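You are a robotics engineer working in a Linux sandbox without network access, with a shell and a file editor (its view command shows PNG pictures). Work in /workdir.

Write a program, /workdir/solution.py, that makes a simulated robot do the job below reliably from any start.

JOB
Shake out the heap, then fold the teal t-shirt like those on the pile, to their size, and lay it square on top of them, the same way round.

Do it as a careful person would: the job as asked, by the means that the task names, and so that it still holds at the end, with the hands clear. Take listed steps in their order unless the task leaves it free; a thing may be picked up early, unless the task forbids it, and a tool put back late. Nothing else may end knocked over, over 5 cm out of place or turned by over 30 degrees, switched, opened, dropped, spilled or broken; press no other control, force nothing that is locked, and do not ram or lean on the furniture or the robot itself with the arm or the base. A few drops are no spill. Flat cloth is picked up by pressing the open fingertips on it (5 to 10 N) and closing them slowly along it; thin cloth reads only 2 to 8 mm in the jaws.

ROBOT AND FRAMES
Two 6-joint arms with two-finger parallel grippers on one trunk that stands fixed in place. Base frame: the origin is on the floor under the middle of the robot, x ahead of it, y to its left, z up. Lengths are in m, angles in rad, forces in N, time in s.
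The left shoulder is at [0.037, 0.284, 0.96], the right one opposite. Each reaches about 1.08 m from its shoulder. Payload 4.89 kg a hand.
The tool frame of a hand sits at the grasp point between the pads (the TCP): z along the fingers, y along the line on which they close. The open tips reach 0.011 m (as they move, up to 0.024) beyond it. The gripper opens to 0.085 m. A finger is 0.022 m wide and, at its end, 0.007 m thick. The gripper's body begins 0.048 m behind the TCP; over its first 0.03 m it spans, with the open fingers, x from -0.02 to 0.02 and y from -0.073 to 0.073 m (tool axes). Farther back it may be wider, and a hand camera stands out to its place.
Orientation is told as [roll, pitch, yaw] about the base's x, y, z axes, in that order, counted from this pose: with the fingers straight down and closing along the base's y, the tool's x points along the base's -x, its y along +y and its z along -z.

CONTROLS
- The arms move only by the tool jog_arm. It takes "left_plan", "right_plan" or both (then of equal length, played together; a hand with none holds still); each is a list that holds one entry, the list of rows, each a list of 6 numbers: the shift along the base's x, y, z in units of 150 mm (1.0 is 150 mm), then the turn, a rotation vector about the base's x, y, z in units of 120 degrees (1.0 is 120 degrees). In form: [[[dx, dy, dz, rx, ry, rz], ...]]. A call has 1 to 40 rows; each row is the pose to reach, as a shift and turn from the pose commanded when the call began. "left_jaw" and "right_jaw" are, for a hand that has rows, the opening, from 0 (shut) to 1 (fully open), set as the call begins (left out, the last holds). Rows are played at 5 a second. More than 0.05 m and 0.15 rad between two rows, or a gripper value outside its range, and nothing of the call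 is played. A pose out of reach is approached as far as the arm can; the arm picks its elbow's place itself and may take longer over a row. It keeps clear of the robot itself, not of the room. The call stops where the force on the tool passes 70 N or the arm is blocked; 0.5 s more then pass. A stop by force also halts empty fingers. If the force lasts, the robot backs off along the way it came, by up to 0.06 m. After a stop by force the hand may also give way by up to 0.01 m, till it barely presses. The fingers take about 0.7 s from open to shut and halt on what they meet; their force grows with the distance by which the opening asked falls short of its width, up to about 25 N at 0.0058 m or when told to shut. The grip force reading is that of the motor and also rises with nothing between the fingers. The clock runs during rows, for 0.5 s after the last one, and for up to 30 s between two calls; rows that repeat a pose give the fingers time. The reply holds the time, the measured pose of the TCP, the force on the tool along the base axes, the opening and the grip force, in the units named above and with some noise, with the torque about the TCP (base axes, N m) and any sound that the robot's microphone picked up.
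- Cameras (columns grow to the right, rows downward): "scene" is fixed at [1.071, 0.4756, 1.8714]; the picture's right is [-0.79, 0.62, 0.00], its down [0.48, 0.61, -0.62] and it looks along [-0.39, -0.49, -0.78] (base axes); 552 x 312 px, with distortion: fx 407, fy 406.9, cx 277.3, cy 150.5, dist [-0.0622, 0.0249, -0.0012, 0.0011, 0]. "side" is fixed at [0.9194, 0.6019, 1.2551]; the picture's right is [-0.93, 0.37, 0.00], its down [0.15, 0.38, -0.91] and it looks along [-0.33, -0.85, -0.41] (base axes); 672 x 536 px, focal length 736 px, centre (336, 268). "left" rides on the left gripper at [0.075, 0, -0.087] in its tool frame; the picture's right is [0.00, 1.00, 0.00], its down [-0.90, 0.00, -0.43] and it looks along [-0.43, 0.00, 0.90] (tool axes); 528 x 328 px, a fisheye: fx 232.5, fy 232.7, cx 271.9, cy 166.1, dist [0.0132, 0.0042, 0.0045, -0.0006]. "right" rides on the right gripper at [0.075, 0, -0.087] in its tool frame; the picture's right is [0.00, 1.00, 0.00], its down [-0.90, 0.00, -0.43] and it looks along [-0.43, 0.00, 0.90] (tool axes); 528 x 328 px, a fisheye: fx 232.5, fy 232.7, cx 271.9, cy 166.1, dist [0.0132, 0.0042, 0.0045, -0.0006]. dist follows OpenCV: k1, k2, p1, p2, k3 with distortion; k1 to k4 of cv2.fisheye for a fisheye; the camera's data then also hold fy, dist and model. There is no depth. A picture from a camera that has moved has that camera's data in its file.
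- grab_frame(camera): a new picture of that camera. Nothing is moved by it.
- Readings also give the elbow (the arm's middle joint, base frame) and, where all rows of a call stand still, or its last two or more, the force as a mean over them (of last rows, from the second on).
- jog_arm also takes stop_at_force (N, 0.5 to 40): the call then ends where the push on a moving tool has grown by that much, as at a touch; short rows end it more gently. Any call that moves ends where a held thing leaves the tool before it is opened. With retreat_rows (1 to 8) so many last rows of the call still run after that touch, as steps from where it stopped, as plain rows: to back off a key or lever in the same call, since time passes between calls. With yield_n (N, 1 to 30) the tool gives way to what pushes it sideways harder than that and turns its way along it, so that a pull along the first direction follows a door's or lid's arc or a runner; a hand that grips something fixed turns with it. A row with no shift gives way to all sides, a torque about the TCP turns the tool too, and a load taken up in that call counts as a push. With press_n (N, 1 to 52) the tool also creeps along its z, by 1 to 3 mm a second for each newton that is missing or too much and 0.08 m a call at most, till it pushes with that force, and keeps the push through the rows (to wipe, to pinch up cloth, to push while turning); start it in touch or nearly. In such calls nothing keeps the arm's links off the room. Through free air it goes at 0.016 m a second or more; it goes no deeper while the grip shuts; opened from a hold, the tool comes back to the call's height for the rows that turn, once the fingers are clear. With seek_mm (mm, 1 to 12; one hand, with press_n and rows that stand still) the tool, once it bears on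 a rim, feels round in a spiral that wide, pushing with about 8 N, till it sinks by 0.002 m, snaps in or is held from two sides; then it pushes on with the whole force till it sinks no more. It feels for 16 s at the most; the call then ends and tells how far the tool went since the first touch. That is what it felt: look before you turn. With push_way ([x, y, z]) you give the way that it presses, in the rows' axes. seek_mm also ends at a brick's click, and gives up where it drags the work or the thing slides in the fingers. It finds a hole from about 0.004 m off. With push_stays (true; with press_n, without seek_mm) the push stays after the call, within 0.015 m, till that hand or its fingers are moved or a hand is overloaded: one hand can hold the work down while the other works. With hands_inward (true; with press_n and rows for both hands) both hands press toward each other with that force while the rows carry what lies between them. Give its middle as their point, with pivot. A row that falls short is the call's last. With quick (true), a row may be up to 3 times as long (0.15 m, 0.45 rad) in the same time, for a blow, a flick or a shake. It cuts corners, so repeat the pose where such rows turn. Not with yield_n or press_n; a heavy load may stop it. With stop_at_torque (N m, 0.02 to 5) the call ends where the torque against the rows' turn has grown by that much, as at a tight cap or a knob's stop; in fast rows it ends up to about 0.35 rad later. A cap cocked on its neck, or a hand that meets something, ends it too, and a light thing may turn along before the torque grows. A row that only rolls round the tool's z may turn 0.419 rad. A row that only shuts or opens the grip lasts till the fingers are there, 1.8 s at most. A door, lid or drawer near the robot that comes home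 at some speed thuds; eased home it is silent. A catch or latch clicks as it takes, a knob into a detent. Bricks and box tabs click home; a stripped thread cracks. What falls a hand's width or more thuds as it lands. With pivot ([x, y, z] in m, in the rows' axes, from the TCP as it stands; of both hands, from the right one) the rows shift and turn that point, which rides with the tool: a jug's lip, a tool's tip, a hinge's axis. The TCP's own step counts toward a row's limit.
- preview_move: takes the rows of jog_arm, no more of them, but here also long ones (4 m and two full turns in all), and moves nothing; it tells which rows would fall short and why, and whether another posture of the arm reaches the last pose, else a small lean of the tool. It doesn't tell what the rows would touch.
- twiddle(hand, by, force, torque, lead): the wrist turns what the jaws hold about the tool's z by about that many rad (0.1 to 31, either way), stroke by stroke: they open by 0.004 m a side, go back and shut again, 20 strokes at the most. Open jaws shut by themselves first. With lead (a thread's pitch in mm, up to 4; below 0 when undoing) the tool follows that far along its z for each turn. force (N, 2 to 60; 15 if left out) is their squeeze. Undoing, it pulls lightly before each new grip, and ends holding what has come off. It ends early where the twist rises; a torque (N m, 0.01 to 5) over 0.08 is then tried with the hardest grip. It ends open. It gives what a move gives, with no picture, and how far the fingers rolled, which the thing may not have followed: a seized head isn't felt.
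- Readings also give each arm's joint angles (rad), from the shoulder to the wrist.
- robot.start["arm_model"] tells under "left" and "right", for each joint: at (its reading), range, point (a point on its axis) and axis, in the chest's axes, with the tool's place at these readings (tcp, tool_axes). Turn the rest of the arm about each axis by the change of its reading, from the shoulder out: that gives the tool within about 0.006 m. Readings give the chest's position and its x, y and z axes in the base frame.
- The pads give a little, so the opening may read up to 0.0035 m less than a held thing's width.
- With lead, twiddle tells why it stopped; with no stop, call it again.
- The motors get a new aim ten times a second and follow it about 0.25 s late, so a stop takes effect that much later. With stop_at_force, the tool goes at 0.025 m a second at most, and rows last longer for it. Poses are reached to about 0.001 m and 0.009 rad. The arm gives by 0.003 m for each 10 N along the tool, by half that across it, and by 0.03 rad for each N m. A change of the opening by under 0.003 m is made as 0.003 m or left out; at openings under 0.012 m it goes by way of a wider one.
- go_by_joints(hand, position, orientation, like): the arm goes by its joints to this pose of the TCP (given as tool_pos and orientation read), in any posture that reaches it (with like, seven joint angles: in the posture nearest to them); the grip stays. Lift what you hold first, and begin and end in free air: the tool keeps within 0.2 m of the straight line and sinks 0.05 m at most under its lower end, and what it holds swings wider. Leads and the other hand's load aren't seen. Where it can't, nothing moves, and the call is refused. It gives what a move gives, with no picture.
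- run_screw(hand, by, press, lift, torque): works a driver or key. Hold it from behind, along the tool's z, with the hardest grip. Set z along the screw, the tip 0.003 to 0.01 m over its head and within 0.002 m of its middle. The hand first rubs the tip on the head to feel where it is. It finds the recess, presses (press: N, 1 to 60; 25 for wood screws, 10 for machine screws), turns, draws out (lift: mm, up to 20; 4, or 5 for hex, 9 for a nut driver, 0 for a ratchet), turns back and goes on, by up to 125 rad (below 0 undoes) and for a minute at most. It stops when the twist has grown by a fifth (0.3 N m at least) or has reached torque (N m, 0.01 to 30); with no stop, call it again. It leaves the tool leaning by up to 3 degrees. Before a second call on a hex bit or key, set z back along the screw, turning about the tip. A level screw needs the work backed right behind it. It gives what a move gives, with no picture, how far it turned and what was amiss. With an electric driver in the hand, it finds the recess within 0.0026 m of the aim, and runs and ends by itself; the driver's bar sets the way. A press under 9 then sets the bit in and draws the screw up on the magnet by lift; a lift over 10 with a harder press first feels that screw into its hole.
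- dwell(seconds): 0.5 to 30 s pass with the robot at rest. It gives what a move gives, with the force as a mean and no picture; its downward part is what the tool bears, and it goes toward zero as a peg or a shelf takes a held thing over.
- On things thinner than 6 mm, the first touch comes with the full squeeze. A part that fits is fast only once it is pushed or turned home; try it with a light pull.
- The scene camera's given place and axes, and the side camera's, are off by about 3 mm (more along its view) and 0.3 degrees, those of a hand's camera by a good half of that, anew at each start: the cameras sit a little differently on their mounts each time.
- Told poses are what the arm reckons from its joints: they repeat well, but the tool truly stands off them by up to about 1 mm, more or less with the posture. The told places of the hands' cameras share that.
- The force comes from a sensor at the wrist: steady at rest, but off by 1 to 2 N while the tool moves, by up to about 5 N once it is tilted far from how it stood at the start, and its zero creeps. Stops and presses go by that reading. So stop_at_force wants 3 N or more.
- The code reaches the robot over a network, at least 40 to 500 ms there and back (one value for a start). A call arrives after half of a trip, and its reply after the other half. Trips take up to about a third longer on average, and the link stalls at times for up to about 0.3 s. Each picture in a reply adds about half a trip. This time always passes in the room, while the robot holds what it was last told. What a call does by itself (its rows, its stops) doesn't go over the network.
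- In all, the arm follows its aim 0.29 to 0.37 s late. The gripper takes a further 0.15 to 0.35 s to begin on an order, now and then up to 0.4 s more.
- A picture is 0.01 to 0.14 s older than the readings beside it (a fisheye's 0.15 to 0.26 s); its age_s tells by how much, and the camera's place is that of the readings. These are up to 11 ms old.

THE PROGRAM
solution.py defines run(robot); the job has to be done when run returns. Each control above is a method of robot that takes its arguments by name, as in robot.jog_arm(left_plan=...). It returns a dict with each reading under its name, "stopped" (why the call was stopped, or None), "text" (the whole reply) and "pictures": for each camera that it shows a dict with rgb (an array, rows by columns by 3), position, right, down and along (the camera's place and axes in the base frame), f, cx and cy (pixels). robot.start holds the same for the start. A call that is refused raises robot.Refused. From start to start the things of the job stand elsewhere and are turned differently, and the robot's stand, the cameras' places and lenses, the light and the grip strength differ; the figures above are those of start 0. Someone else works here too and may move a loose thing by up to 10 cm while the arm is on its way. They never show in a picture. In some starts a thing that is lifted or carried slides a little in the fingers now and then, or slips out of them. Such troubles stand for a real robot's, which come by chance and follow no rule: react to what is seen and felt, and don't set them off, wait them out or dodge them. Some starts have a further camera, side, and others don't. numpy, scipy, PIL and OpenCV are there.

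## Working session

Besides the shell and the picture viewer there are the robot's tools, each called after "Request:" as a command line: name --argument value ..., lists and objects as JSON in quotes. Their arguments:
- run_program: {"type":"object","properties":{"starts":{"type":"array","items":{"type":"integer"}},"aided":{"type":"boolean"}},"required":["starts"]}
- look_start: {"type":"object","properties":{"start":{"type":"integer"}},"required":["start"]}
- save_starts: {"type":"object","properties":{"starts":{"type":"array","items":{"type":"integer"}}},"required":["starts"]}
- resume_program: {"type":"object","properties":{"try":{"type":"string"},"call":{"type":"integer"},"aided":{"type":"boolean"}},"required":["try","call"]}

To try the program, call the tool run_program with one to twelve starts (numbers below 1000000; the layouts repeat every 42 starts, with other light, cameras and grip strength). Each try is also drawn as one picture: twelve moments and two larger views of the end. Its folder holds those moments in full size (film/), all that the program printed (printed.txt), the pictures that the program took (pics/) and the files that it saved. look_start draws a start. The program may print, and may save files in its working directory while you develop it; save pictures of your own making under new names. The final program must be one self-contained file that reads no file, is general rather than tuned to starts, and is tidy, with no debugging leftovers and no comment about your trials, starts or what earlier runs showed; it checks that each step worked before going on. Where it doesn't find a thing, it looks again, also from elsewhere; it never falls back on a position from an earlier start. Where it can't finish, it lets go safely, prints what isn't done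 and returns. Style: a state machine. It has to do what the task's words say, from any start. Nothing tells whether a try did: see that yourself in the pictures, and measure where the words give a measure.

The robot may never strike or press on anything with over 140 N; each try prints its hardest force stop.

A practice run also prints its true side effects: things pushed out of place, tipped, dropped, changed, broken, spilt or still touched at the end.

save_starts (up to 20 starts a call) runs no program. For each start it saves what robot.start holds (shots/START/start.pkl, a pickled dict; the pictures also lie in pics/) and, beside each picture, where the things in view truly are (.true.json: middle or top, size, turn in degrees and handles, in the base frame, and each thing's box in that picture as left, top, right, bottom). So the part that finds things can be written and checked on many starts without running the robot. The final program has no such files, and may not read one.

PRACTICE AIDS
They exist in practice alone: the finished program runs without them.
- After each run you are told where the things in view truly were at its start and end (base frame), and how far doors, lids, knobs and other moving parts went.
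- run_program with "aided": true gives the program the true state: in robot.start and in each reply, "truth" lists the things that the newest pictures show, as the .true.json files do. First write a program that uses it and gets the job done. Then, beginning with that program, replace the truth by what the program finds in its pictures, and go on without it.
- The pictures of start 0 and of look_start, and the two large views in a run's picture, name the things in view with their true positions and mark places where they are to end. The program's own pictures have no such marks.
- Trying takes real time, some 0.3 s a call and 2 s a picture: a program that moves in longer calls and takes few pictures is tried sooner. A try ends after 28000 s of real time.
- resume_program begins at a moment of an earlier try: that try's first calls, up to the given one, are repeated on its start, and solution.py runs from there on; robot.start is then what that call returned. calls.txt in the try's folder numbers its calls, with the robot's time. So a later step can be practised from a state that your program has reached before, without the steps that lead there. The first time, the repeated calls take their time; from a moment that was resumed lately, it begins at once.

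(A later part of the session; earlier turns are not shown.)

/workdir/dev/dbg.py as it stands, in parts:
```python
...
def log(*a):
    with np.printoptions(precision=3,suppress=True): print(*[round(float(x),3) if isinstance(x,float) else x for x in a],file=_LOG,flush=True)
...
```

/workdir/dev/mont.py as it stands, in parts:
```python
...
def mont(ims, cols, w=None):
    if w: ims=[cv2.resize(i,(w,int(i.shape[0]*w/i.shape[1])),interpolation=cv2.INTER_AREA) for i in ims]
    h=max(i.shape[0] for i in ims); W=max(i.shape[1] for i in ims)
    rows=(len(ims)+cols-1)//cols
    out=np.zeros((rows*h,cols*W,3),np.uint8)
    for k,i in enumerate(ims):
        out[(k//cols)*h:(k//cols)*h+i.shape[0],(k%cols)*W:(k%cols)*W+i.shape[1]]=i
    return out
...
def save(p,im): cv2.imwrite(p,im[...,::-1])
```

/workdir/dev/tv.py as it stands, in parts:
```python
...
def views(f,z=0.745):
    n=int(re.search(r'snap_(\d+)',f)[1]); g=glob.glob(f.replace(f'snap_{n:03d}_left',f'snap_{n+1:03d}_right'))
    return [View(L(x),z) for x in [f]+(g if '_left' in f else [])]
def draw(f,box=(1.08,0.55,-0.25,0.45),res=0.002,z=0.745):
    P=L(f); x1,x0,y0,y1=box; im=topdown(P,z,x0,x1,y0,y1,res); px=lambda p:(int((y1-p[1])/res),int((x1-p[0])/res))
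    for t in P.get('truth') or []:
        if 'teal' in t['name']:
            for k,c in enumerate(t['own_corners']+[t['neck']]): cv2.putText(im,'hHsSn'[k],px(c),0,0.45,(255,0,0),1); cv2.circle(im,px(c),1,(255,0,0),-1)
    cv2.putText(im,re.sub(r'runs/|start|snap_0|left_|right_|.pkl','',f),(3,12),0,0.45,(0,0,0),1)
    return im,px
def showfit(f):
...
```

Request:
run_program --starts '[0,1,2,3,4,5,6,7,8,9,10,11]' --aided true

```text
start 0: the program ran to its end; ended at 583 s after 231 calls; force stops 0; side effects: none; picture: runs/008_start0/film.png
truly, at the start (base frame, m): teal t-shirt middle [0.796, -0.017, 0.77], its own corners (two of the hem, then the upper outer ends) [[0.725, -0.025, 0.742], [0.78, -0.019, 0.741], [0.832, -0.119, 0.741], [0.736, 0.058, 0.741]], the middle of its top edge [0.883, -0.044, 0.744], 20% lying open; folded orange t-shirt middle [0.897, -0.364, 0.771], turned -96.0 degrees; folded blue t-shirt middle [0.907, -0.367, 0.75], turned -99.0 degrees
truly, at the end (base frame, m): teal t-shirt middle [0.904, -0.374, 0.799], its own corners (two of the hem, then the upper outer ends) [[0.959, -0.321, 0.783], [0.987, -0.423, 0.792], [0.956, -0.353, 0.82], [0.917, -0.424, 0.794]], the middle of its top edge [1.006, -0.392, 0.782], 25% lying open

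start 1: the program ran to its end; ended at 673 s after 255 calls; force stops 0; side effects: child tee on the floor; picture: runs/008_start1/film.png
truly, at the start (base frame, m): teal t-shirt middle [0.778, -0.043, 0.77], its own corners (two of the hem, then the upper outer ends) [[0.849, -0.035, 0.742], [0.794, -0.041, 0.741], [0.742, 0.059, 0.741], [0.838, -0.118, 0.741]], the middle of its top edge [0.691, -0.016, 0.744], 20% lying open; folded orange t-shirt middle [0.819, -0.297, 0.771], turned -119.0 degrees
truly, at the end (base frame, m): teal t-shirt middle [0.543, 0.533, 0.018], its own corners (two of the hem, then the upper outer ends) [[0.367, 0.41, 0.011], [0.575, 0.406, 0.007], [0.651, 0.553, 0.001], [0.523, 0.587, 0.003]], the middle of its top edge [0.579, 0.604, 0.002], 34% lying open

start 2: the program ran to its end; ended at 994 s after 405 calls; force stops 0; side effects: child tee is still touched; picture: runs/008_start2/film.png
truly, at the start (base frame, m): teal t-shirt middle [0.796, -0.017, 0.77], its own corners (two of the hem, then the upper outer ends) [[0.725, -0.025, 0.742], [0.78, -0.019, 0.741], [0.832, -0.119, 0.741], [0.736, 0.058, 0.741]], the middle of its top edge [0.883, -0.044, 0.744], 20% lying open
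truly, at the end (base frame, m): teal t-shirt middle [0.839, 0.058, 0.746], its own corners (two of the hem, then the upper outer ends) [[0.766, -0.186, 0.755], [0.91, -0.143, 0.764], [0.833, 0.193, 0.771], [0.612, 0.124, 0.743]], the middle of its top edge [0.845, 0.251, 0.742], 73% lying open; folded blue t-shirt middle [0.915, -0.293, 0.75], turned -102.0 degrees; folded orange t-shirt middle [0.905, -0.29, 0.771], turned -99.0 degrees

start 3: the program ran to its end; ended at 909 s after 349 calls; force stops 0; side effects: child tee is still touched; picture: runs/008_start3/film.png
truly, at the start (base frame, m): teal t-shirt middle [0.778, -0.043, 0.77], its own corners (two of the hem, then the upper outer ends) [[0.849, -0.035, 0.742], [0.794, -0.041, 0.741], [0.742, 0.059, 0.741], [0.838, -0.118, 0.741]], the middle of its top edge [0.691, -0.016, 0.744], 20% lying open
truly, at the end (base frame, m): teal t-shirt middle [0.515, 0.065, 0.946], its own corners (two of the hem, then the upper outer ends) [[0.503, -0.086, 1.096], [0.491, -0.058, 0.922], [0.542, 0.072, 0.69], [0.494, 0.199, 1.151]], the middle of its top edge [0.51, 0.215, 0.907], 14% lying open

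start 4: the program ran to its end; ended at 23 s after 8 calls; force stops 0; side effects: none; picture: runs/008_start4/film.png
truly, at the start (base frame, m): teal t-shirt middle [0.796, -0.017, 0.77], its own corners (two of the hem, then the upper outer ends) [[0.725, -0.025, 0.742], [0.78, -0.018, 0.741], [0.832, -0.119, 0.741], [0.736, 0.058, 0.741]], the middle of its top edge [0.883, -0.044, 0.744], 20% lying open; folded orange t-shirt middle [0.861, -0.288, 0.771], turned -55.0 degrees; folded blue t-shirt middle [0.865, -0.282, 0.75], turned -58.0 degrees
truly, at the end (base frame, m): teal t-shirt middle [0.796, -0.017, 0.77], its own corners (two of the hem, then the upper outer ends) [[0.725, -0.025, 0.742], [0.78, -0.018, 0.741], [0.832, -0.119, 0.741], [0.736, 0.058, 0.741]], the middle of its top edge [0.883, -0.044, 0.744], 20% lying open

start 5: the program ran to its end; ended at 294 s after 116 calls; force stops 0; side effects: none; picture: runs/008_start5/film.png
truly, at the start (base frame, m): teal t-shirt middle [0.796, -0.017, 0.77], its own corners (two of the hem, then the upper outer ends) [[0.725, -0.025, 0.742], [0.78, -0.019, 0.741], [0.832, -0.119, 0.741], [0.736, 0.058, 0.741]], the middle of its top edge [0.883, -0.044, 0.744], 20% lying open; folded orange t-shirt middle [0.946, -0.296, 0.771], turned -80.0 degrees; folded blue t-shirt middle [0.957, -0.284, 0.75], turned -83.0 degrees
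truly, at the end (base frame, m): teal t-shirt middle [0.958, -0.298, 0.802], its own corners (two of the hem, then the upper outer ends) [[1.061, -0.226, 0.794], [1.051, -0.337, 0.789], [1.0, -0.274, 0.802], [1.017, -0.332, 0.818]], the middle of its top edge [1.055, -0.284, 0.783], 24% lying open

start 6: the program ran to its end; ended at 24 s after 8 calls; force stops 0; side effects: none; picture: runs/008_start6/film.png
truly, at the start (base frame, m): teal t-shirt middle [0.796, -0.017, 0.77], its own corners (two of the hem, then the upper outer ends) [[0.725, -0.025, 0.742], [0.78, -0.019, 0.741], [0.832, -0.119, 0.741], [0.736, 0.058, 0.741]], the middle of its top edge [0.883, -0.044, 0.744], 20% lying open; folded orange t-shirt middle [0.742, -0.305, 0.771], turned -89.0 degrees; folded blue t-shirt middle [0.752, -0.302, 0.75], turned -92.0 degrees
truly, at the end (base frame, m): teal t-shirt middle [0.796, -0.017, 0.77], its own corners (two of the hem, then the upper outer ends) [[0.725, -0.025, 0.742], [0.78, -0.019, 0.741], [0.832, -0.119, 0.741], [0.736, 0.058, 0.741]], the middle of its top edge [0.883, -0.044, 0.744], 20% lying open

start 7: the program ran to its end; ended at 908 s after 327 calls; force stops 0; side effects: child tee on the floor; picture: runs/008_start7/film.png
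truly, at the start (base frame, m): teal t-shirt middle [0.796, -0.017, 0.77], its own corners (two of the hem, then the upper outer ends) [[0.725, -0.025, 0.742], [0.78, -0.018, 0.741], [0.832, -0.119, 0.741], [0.736, 0.058, 0.741]], the middle of its top edge [0.883, -0.044, 0.744], 20% lying open; folded orange t-shirt middle [0.977, -0.318, 0.771], turned -67.0 degrees; folded blue t-shirt middle [0.985, -0.311, 0.75], turned -69.0 degrees
truly, at the end (base frame, m): teal t-shirt middle [0.558, 0.546, 0.017], its own corners (two of the hem, then the upper outer ends) [[0.598, 0.338, 0.007], [0.393, 0.439, 0.002], [0.515, 0.5, 0.001], [0.62, 0.539, 0.001]], the middle of its top edge [0.557, 0.706, 0.002], 39% lying open

start 8: the program ran to its end; ended at 23 s after 8 calls; force stops 0; side effects: none; picture: runs/008_start8/film.png
truly, at the start (base frame, m): teal t-shirt middle [0.778, -0.043, 0.77], its own corners (two of the hem, then the upper outer ends) [[0.849, -0.035, 0.742], [0.794, -0.041, 0.741], [0.742, 0.059, 0.741], [0.838, -0.118, 0.741]], the middle of its top edge [0.691, -0.016, 0.744], 20% lying open; folded orange t-shirt middle [0.795, -0.299, 0.771], turned -77.0 degrees; folded blue t-shirt middle [0.805, -0.287, 0.75], turned -79.0 degrees
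truly, at the end (base frame, m): teal t-shirt middle [0.778, -0.043, 0.77], its own corners (two of the hem, then the upper outer ends) [[0.849, -0.035, 0.742], [0.794, -0.041, 0.741], [0.742, 0.059, 0.741], [0.838, -0.118, 0.741]], the middle of its top edge [0.691, -0.016, 0.744], 20% lying open

start 9: the program ran to its end; ended at 22 s after 8 calls; force stops 0; side effects: none; picture: runs/008_start9/film.png
truly, at the start (base frame, m): teal t-shirt middle [0.796, -0.017, 0.77], its own corners (two of the hem, then the upper outer ends) [[0.725, -0.025, 0.742], [0.78, -0.018, 0.741], [0.832, -0.119, 0.741], [0.736, 0.058, 0.741]], the middle of its top edge [0.883, -0.044, 0.744], 20% lying open
truly, at the end (base frame, m): teal t-shirt middle [0.796, -0.017, 0.77], its own corners (two of the hem, then the upper outer ends) [[0.725, -0.025, 0.742], [0.78, -0.018, 0.741], [0.832, -0.119, 0.741], [0.736, 0.058, 0.741]], the middle of its top edge [0.883, -0.044, 0.744], 20% lying open

start 10: the program ran to its end; ended at 252 s after 106 calls; force stops 0; side effects: none; picture: runs/008_start10/film.png
truly, at the start (base frame, m): teal t-shirt middle [0.796, -0.017, 0.77], its own corners (two of the hem, then the upper outer ends) [[0.725, -0.025, 0.742], [0.78, -0.019, 0.741], [0.832, -0.119, 0.741], [0.736, 0.058, 0.741]], the middle of its top edge [0.883, -0.044, 0.744], 20% lying open; folded orange t-shirt middle [0.874, -0.294, 0.771], turned -104.0 degrees; folded blue t-shirt middle [0.884, -0.294, 0.75], turned -107.0 degrees
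truly, at the end (base frame, m): teal t-shirt middle [0.86, -0.292, 0.799], its own corners (two of the hem, then the upper outer ends) [[0.958, -0.282, 0.797], [0.957, -0.351, 0.795], [0.887, -0.266, 0.798], [0.884, -0.336, 0.799]], the middle of its top edge [0.959, -0.329, 0.811], 25% lying open

start 11: the program ran to its end; ended at 955 s after 361 calls; force stops 0; side effects: child tee is still touched; picture: runs/008_start11/film.png
truly, at the start (base frame, m): teal t-shirt middle [0.778, -0.043, 0.77], its own corners (two of the hem, then the upper outer ends) [[0.849, -0.035, 0.742], [0.794, -0.041, 0.741], [0.742, 0.059, 0.741], [0.838, -0.118, 0.741]], the middle of its top edge [0.691, -0.016, 0.744], 20% lying open
truly, at the end (base frame, m): teal t-shirt middle [0.479, 0.07, 0.887], its own corners (two of the hem, then the upper outer ends) [[0.5, 0.199, 1.097], [0.473, 0.013, 1.028], [0.513, -0.091, 0.727], [0.419, 0.122, 0.791]], the middle of its top edge [0.466, 0.132, 0.687], 13% lying open
```

```bash
cd /workdir && cat > dev/sum.sh <<'E'
for d in $(ls -dv runs/$1_*); do echo "== ${d#runs/} $(grep '^  #' $d/log.txt | tail -1 | cut -d' ' -f3-5) stops=$(grep -c STOP $d/log.txt) astray=$(grep -c ASTRAY $d/log.txt)"; grep -E '^(STATE|SETBACK|[A-Za-z]*(Error|Up))' $d/log.txt | sed 's/STATE //;s/\.[0-9]*$//;s/SETBACK /!/' | grep -v '^inspect' | tr '\n' ';' | sed 's/string_out/SO/g;s/hang_by_side/HS/g;s/spread/SP/g;s/fold_near_side/NEAR/g;s/fold_in_half/HALF/g;s/put_down/PD/g'; echo; done
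E
bash dev/sum.sh 008; tail -22 runs/008_start4/log.txt | cut -c1-200
```

```text
== 008_start0 #229 t=582.1 real=2968 stops=3 astray=7
survey 0;SO 51;SP 102;HS 129;HS 161;HS 195;HS 228;SO 260;SP 330;HS 359;HS 387;HS 416;HS 446;HS 475;NEAR 505;HALF 525;place 545;verify 578;
== 008_start1 #253 t=672.4 real=3444 stops=2 astray=8
survey 0;SO 43;SP 112;HS 138;SO 168;SP 240;HS 266;SO 300;SP 370;HS 396;SO 431;SP 500;SO 529;SP 601;SO 628;!a pinch closed on nothing;PD 658;
== 008_start2 #405 t=993.8 real=4211 stops=7 astray=6
survey 0;SO 43;SP 87;HS 112;SO 144;!a pinch closed on nothing;PD 175;SO 180;SP 244;SO 268;SP 330;HS 356;SO 386;SP 448;SO 472;SP 533;HS 562;SO 592;SP 652;HS 677;SO 712;SP 774;HS 798;HS 830;SO 858;SP 918;HS 944;HS 972;TimeoutError: real time;
== 008_start3 #349 t=909.4 real=4201 stops=5 astray=7
survey 0;SO 42;SP 110;HS 140;SO 172;SP 196;!the shirt left the fingers;PD 208;SO 221;SP 287;HS 313;SO 347;SP 417;SO 441;SP 510;HS 535;HS 569;HS 597;NEAR 625;!the side folds are uneven;PD 645;SO 648;SP 716;HS 742;SO 772;SP 834;HS 861;HS 894;TimeoutError: real time;
== 008_start4 #8 t=23.3 real=25 stops=0 astray=4
survey 0;
== 008_start5 #114 t=293.0 real=1745 stops=1 astray=7
survey 0;SO 47;SP 126;HS 158;HS 188;NEAR 219;HALF 241;place 260;verify 289;
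== 008_start6 #8 t=23.5 real=25 stops=0 astray=4
survey 0;
== 008_start7 #325 t=907.5 real=3932 stops=2 astray=9
survey 0;SO 48;SP 93;HS 124;SO 160;SP 236;HS 267;SO 302;SP 378;HS 404;SO 439;SP 510;HS 537;HS 571;SO 608;SP 680;HS 708;SO 742;SP 796;HS 824;SO 856;!a pinch closed on nothing;PD 891;
== 008_start8 #8 t=23.3 real=24 stops=0 astray=3
survey 0;
== 008_start9 #8 t=21.6 real=23 stops=0 astray=4
survey 0;
== 008_start10 #104 t=250.8 real=1398 stops=1 astray=5
survey 0;SO 46;SP 88;HS 114;HS 145;NEAR 174;HALF 193;place 212;verify 247;
== 008_start11 #361 t=954.6 real=4213 stops=6 astray=8
survey 0;SO 44;SP 112;HS 138;SO 172;SP 194;HS 220;SO 250;SP 316;SO 343;SP 411;HS 442;SO 477;SP 500;HS 530;SO 564;SP 609;HS 636;SO 667;SP 691;HS 719;SO 750;SP 815;HS 842;SO 876;SP 944;TimeoutError: real time;
  #1 t=2.8 real=2 n=10 left_jaw right_jaw l:[0.7   0.265 1.21 ] w=60.5 F=[0.5, -0.4, -0.4] r:[ 0.7   -0.025  1.21 ] w=60.5 F=[0.2, 1.0, 0.3]  
  snap 1 left  [[0.725, -0.025, 0.742], [0.78, -0.018, 0.741], [0.832, -0.119, 0.741], [0.736, 0.058, 0.741]] [0.883, -0.044, 0.744] 0.2 0.838
  snap 2 right  [[0.725, -0.025, 0.742], [0.78, -0.018, 0.741], [0.832, -0.119, 0.741], [0.736, 0.058, 0.741]] [0.883, -0.044, 0.744] 0.2 0.838
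  #4 t=6.8 real=8 n=9 left_jaw l:[0.702 0.215 0.82 ] w=0.0 F=[0.9, 0.1, 0.9]  
  #5 t=10.9 real=13 n=16 press_n l:[0.702 0.216 0.798] w=0.0 F=[-0.4, -0.8, 0.7] ('ASTRAY', ['left'], [array([0.702, 0.216, 0.82 ])]) 
  #6 t=15.0 real=17 n=16 press_n l:[0.702 0.216 0.784] w=0.0 F=[0.5, 0.8, -0.4] ('ASTRAY', ['left'], [array([0.702, 0.216, 0.798])]) 
  #7 t=19.2 real=20 n=16 press_n l:[0.702 0.216 0.757] w=0.0 F=[0.5, 0.3, 0.4] ('ASTRAY', ['left'], [array([0.702, 0.216, 0.784])]) 
  #8 t=23.3 real=25 n=16 press_n l:[0.702 0.216 0.74 ] w=0.0 F=[0.3, 0.3, 1.9] ('ASTRAY', ['left'], [array([0.702, 0.216, 0.757])]) 
Traceback (most recent call last):
  File "solution.py", line 915, in run
    log(V); j.run()
            ~~~~~^^
  File "solution.py", line 894, in run
    state = state()
  File "solution.py", line 607, in survey
    self.table = self.feel("left", (self.edge + 0.1, heap.cells[:, 1].max() + 0.15), 0.07)
                 ~~~~~~~~~^^^^^^^^^^^^^^^^^^^^^^^^^^^^^^^^^^^^^^^^^^^^^^^^^^^^^^^^^^^^^^^^
  File "solution.py", line 521, in feel
    raise GiveUp("no surface was felt under the hand")
<run_path>.GiveUp: no surface was felt under the hand

done 24.754
```

View /workdir/runs/008_start10/film.png

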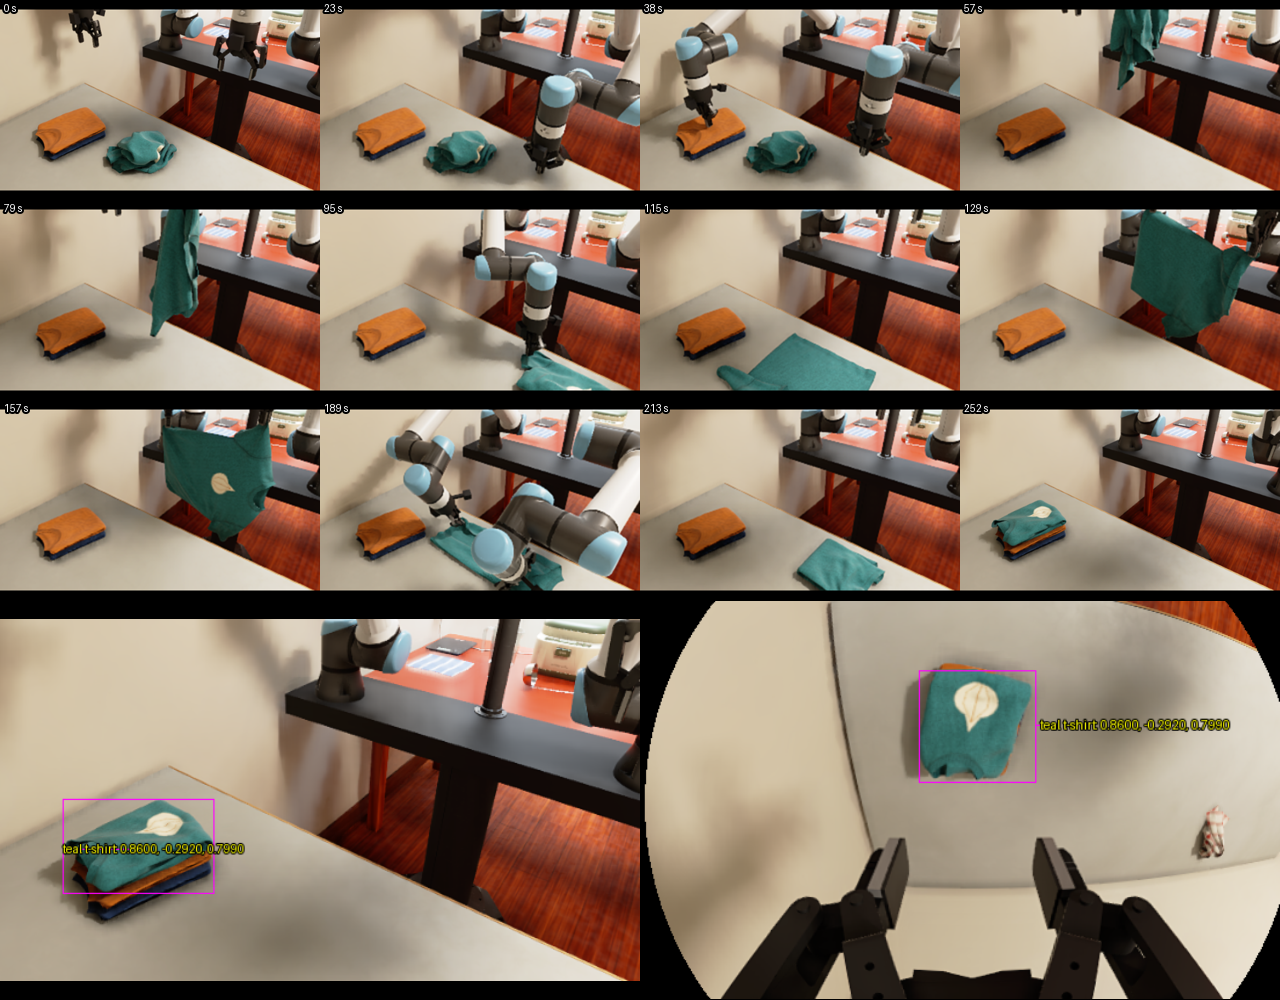

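```bash
cd /workdir && for i in 0 5 10; do echo == $i; grep -E '^(\{|survey|line|hung|crease|ready|strip|packet|watch|placed|inspect)' runs/008_start$i/log.txt | cut -c1-200 | tail -24; done; python3 - <<'E'
exec(open('dev/tv.py').read())
ims=[]
for i in (0,5,10):
    fs=sorted(glob.glob(f'runs/008_start{i}/snap_*'))
    print([f.split('/')[-1][5:-4] for f in fs[-12:]])
    for pat in ('left_fold_near','left_fold_in'):
        f=[f for f in fs if pat in f][-1]
        ims.append(draw(f,(0.9,0.55,-0.15,0.4),0.00125,0.75)[0])
    f=[f for f in fs if 'right_verify' in f][-1]
    c={0:(0.897,-0.364),5:(0.946,-0.296),10:(0.874,-0.294)}[i]
    ims.append(draw(f,(c[0]+0.175,c[0]-0.175,c[1]-0.275,c[1]+0.275),0.00125,0.795)[0])
ims=[cv2.resize(x,(440,280)) for x in ims]
save('view/t.png',mont(ims,3))
E
```

```text
== 0
hung 0.339 0.331
crease 0.95 right 0.12 0.052
inspect [0.783 0.888 0.886 0.868 0.81  0.941 0.   ]
ready? len neck armpit hem size side [0.399 0.126 0.278 0.227 0.445 0.855]
hung 0.34 0.335
crease 0.95 right 0.104 0.052
inspect [ 0.673  0.832  0.936  0.766  0.707  0.877 40.24 ]
ready? len neck armpit hem size side [0.399 0.111 0.268 0.226 0.428 0.708]
hung 0.33 0.325
crease 0.95 right 0.12 0.052
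inspect [0.767 0.897 0.916 0.851 0.768 0.927 0.   ]
ready? len neck armpit hem size side [0.402 0.118 0.269 0.218 0.449 0.819]
hung 0.341 0.331
crease 0.95 right 0.12 0.052
inspect [ 0.716  0.692  0.892  0.831  0.758  0.927 48.28 ]
ready? len neck armpit hem size side [0.384 0.132 0.275 0.215 0.442 0.823]
hung 0.337 0.332
crease 0.95 right 0.104 0.052
inspect [0.718 0.918 0.948 0.783 0.777 0.931 0.   ]
ready? len neck armpit hem size side [0.408 0.104 0.257 0.213 0.443 0.832]
strip 0.192 0.424 0.169 0.01 1.001 [0.16  0.166 0.166 0.167 0.169 0.17  0.175 0.182 0.187]
packet 0.194 0.181 0.003 0.937 [0.175 0.175 0.176 0.177 0.181 0.182 0.183 0.185 0.183]
watch (array([-0.003, -0.   ]), np.float64(0.2246951970438411), np.float64(0.18508072975168216), 0.008726646259971549)
placed [-0.019  0.014  0.008 -0.008] 0.209 0.179 0.002 0.933 -0.131 0.005
== 5
{'mode': 'S', 'w': 0.04, 'shake': 'x', 'ls': 0.035, 'lh': 0.018, 'tol': 0.024, 'hemtol': 0.05, 'swing': 0.6, 'half': 'across', 'deep': 0.004, 'pw': 0.045, 'gather': 0.025, 'pitch': 0.9, 'side': True}
survey 0.741 0.779 [ 0.942 -0.3  ] 10.0 0.222 0.187 0.079
inspect [0.287 0.    0.305 0.647 0.758 0.    9.76 ]
line [0.843 0.369] [ 0.043 -0.999] 0.254
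line [0.686 0.166] [-0.207 -0.978] 0.437
line [0.745 0.187] [ 0.467 -0.884] 0.413
hung 0.402 0.438
inspect [0.631 0.026 0.822 0.833 0.807 0.967 0.   ]
ready? len neck armpit hem size side [ 0.426 -0.016  0.209  0.283  0.447  0.919]
hung 0.337 0.331
crease 0.948 left 0.119 0.051
inspect [ 0.787  0.834  0.895  0.889  0.819  0.85  31.48 ]
ready? len neck armpit hem size side [0.399 0.095 0.259 0.243 0.431 0.633]
hung 0.323 0.331
crease 0.948 left 0.119 0.051
inspect [0.734 0.89  0.894 0.814 0.817 0.911 0.   ]
ready? len neck armpit hem size side [0.393 0.097 0.259 0.211 0.436 0.778]
strip 0.194 0.419 0.164 0.009 0.993 [0.149 0.161 0.166 0.162 0.164 0.166 0.173 0.177 0.179]
packet 0.196 0.172 0.005 0.96 [0.17  0.168 0.17  0.172 0.172 0.172 0.174 0.176 0.176]
watch (array([-0.008, -0.002]), np.float64(0.22474375670554025), np.float64(0.18515267439732624), 0.008726646259971632)
placed [-0.027  0.001  0.03  -0.004] 0.224 0.178 0.007 0.876 -0.027 0.003
== 10
{'mode': 'E', 'w': 0.04, 'shake': 'z', 'ls': 0.035, 'lh': 0.018, 'tol': 0.024, 'hemtol': 0.05, 'swing': 0.6, 'half': 'along', 'deep': 0.015, 'pw': 0.075, 'gather': 0.025, 'pitch': 0.9, 'side': True}
survey 0.741 0.778 [ 0.871 -0.297] -13.5 0.22 0.186 0.079
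inspect [0.3   0.    0.317 0.66  0.799 0.    9.2  ]
line [0.777 0.274] [ 0.37  -0.929] 0.328
line [0.651 0.15 ] [-0.558 -0.83 ] 0.459
hung 0.455 0.49
inspect [0.545 0.032 0.948 0.951 0.    0.56  0.   ]
ready? len neck armpit hem size side [0.378 0.259 0.204 0.045 0.487 0.164]
hung 0.283 0.331
crease 0.95 right 0.119 0.051
inspect [ 0.619  0.793  0.868  0.739  0.583  0.937 37.44 ]
ready? len neck armpit hem size side [0.348 0.156 0.243 0.115 0.456 0.85 ]
hung 0.336 0.331
crease 0.95 left 0.119 0.051
inspect [0.594 0.891 0.902 0.71  0.637 0.696 0.   ]
ready? len neck armpit hem size side [0.405 0.098 0.263 0.229 0.432 0.8  ]
strip 0.194 0.425 0.175 0.008 0.997 [0.168 0.17  0.174 0.174 0.174 0.174 0.178 0.184 0.186]
packet 0.216 0.19 0.004 0.938 [0.18  0.182 0.186 0.188 0.19  0.19  0.194 0.196 0.196]
watch (array([-0.01 , -0.001]), np.float64(0.22278230097937385), np.float64(0.18561733696295013), 0.008726646259971521)
placed [-0.002  0.     0.009 -0.007] 0.227 0.178 0.003 0.893 -0.006 0.005
['041_left_inspect', '042_right_inspect', '043_left_fold_near_side', '044_right_fold_near_side', '045_left_fold_in_half', '046_right_fold_in_half', '047_right_place', '048_left_place', '049_side_over', '050_side_laid', '051_right_verify', '052_side_end']
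['016_left_inspect', '017_right_inspect', '018_left_fold_near_side', '019_right_fold_near_side', '020_left_fold_in_half', '021_right_fold_in_half', '022_right_place', '023_left_place', '024_side_over', '025_side_laid', '026_right_verify', '027_side_end']
['014_left_inspect', '015_right_inspect', '016_left_fold_near_side', '017_right_fold_near_side', '018_left_fold_in_half', '019_right_fold_in_half', '020_right_place', '021_left_place', '022_side_over', '023_side_laid', '024_right_verify', '025_side_end']
```

View /workdir/view/t.png

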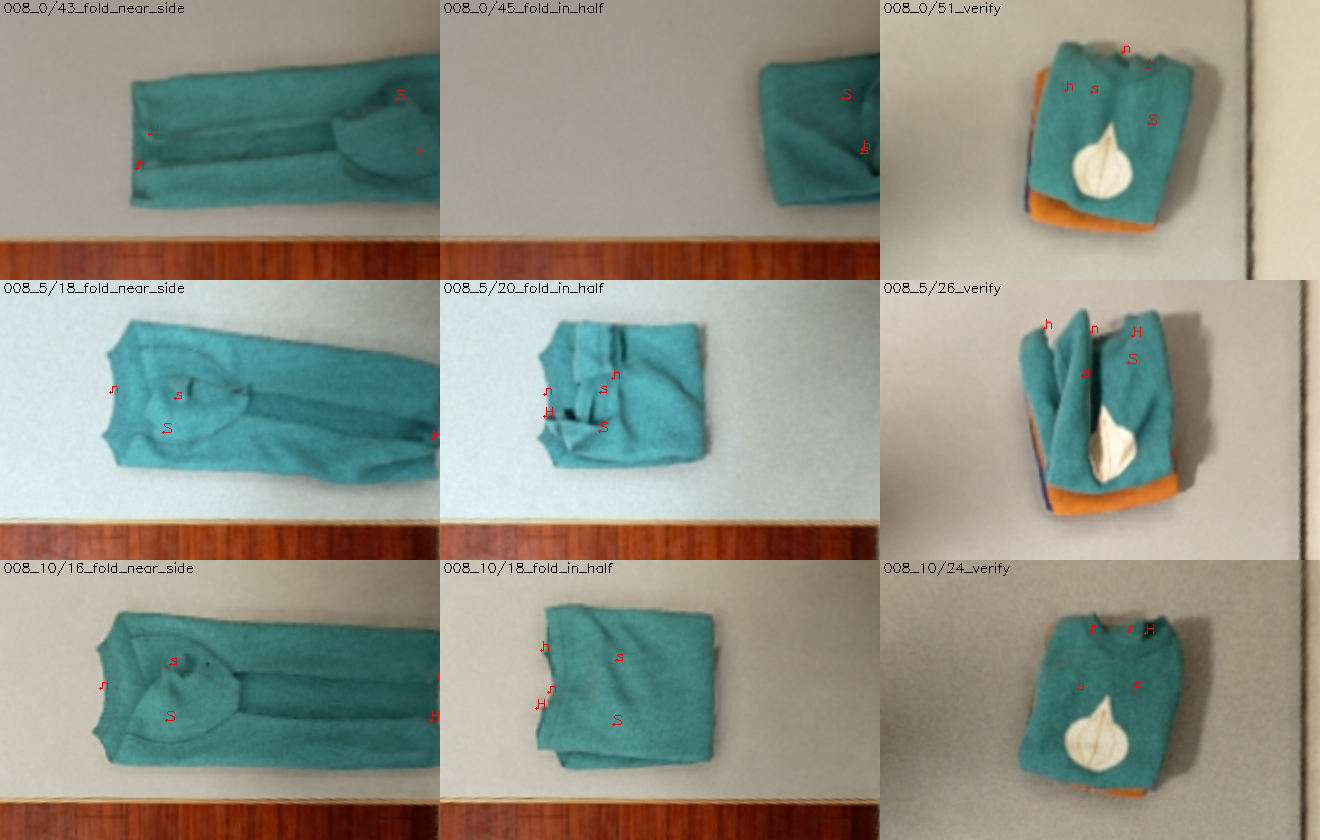

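```bash
cd /workdir && cat > dev/ins.py <<'E'
exec(open('dev/tv.py').read())
def ins(run,starts,cols=6,pat='left_inspect',skip=1,maxn=99,out='view/t.png'):
    ims=[]
    for i in starts:
        fs=sorted(glob.glob(f'runs/{run}_start{i}/snap_*{pat}*'))[skip:skip+maxn]
        # state before
        log=open(f'runs/{run}_start{i}/log.txt').read().split('\n'); prev={}; st=''
        for l in log:
            if l.startswith('STATE') and 'inspect' not in l: st=l.split()[1]
            if l.startswith('  snap'): prev[int(l.split()[1])]=st
        for f in fs:
            im=showfit(f); n=int(re.search(r'snap_(\d+)',f)[1]); cv2.putText(im,prev[n],(3,im.shape[0]-4),0,0.5,(255,255,255),1); ims.append(im)
    save(out,mont(ims,cols))
if __name__=='__main__': ins(sys.argv[1],sys.argv[2].split(','),int(sys.argv[3]) if len(sys.argv)>3 else 5)
E
python3 dev/ins.py 008 2 5; cp view/t.png view/t2.png;  python3 dev/ins.py 008 11 5
```

```text
(no output)
```

View /workdir/view/t2.png

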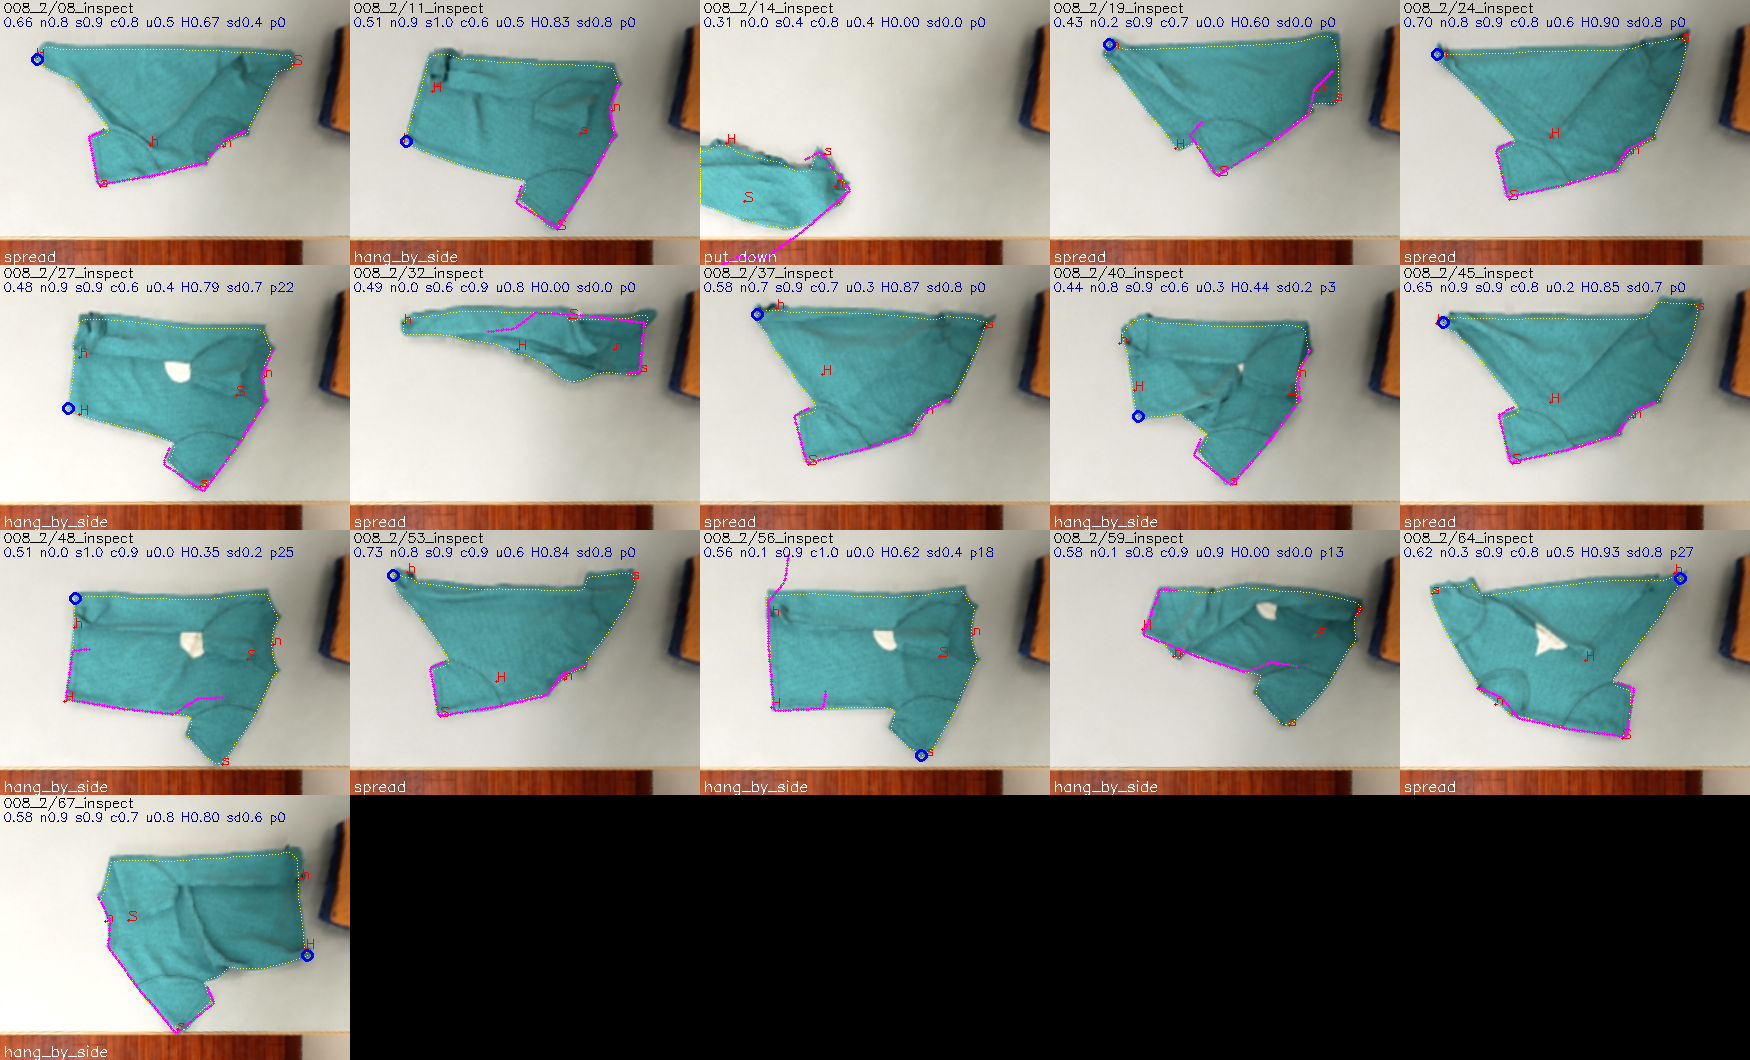

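View /workdir/view/t.png

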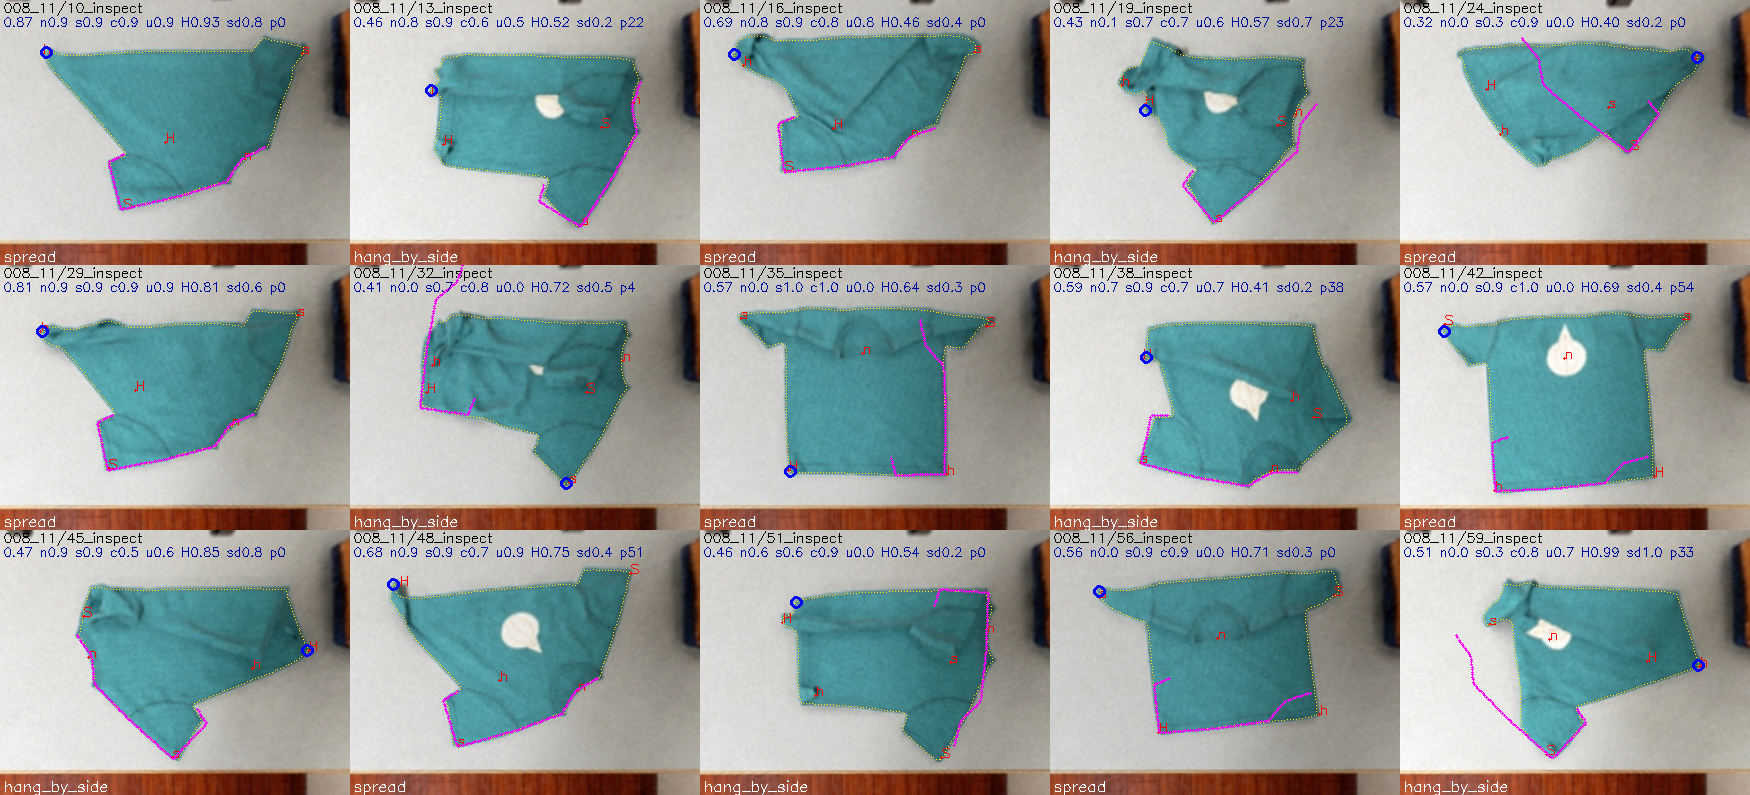

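```bash
cd /workdir && python3 dev/ins.py 008 0,3 6; cp view/t.png view/t2.png;  python3 dev/ins.py 008 1,7 6
```

```text
(no output)
```

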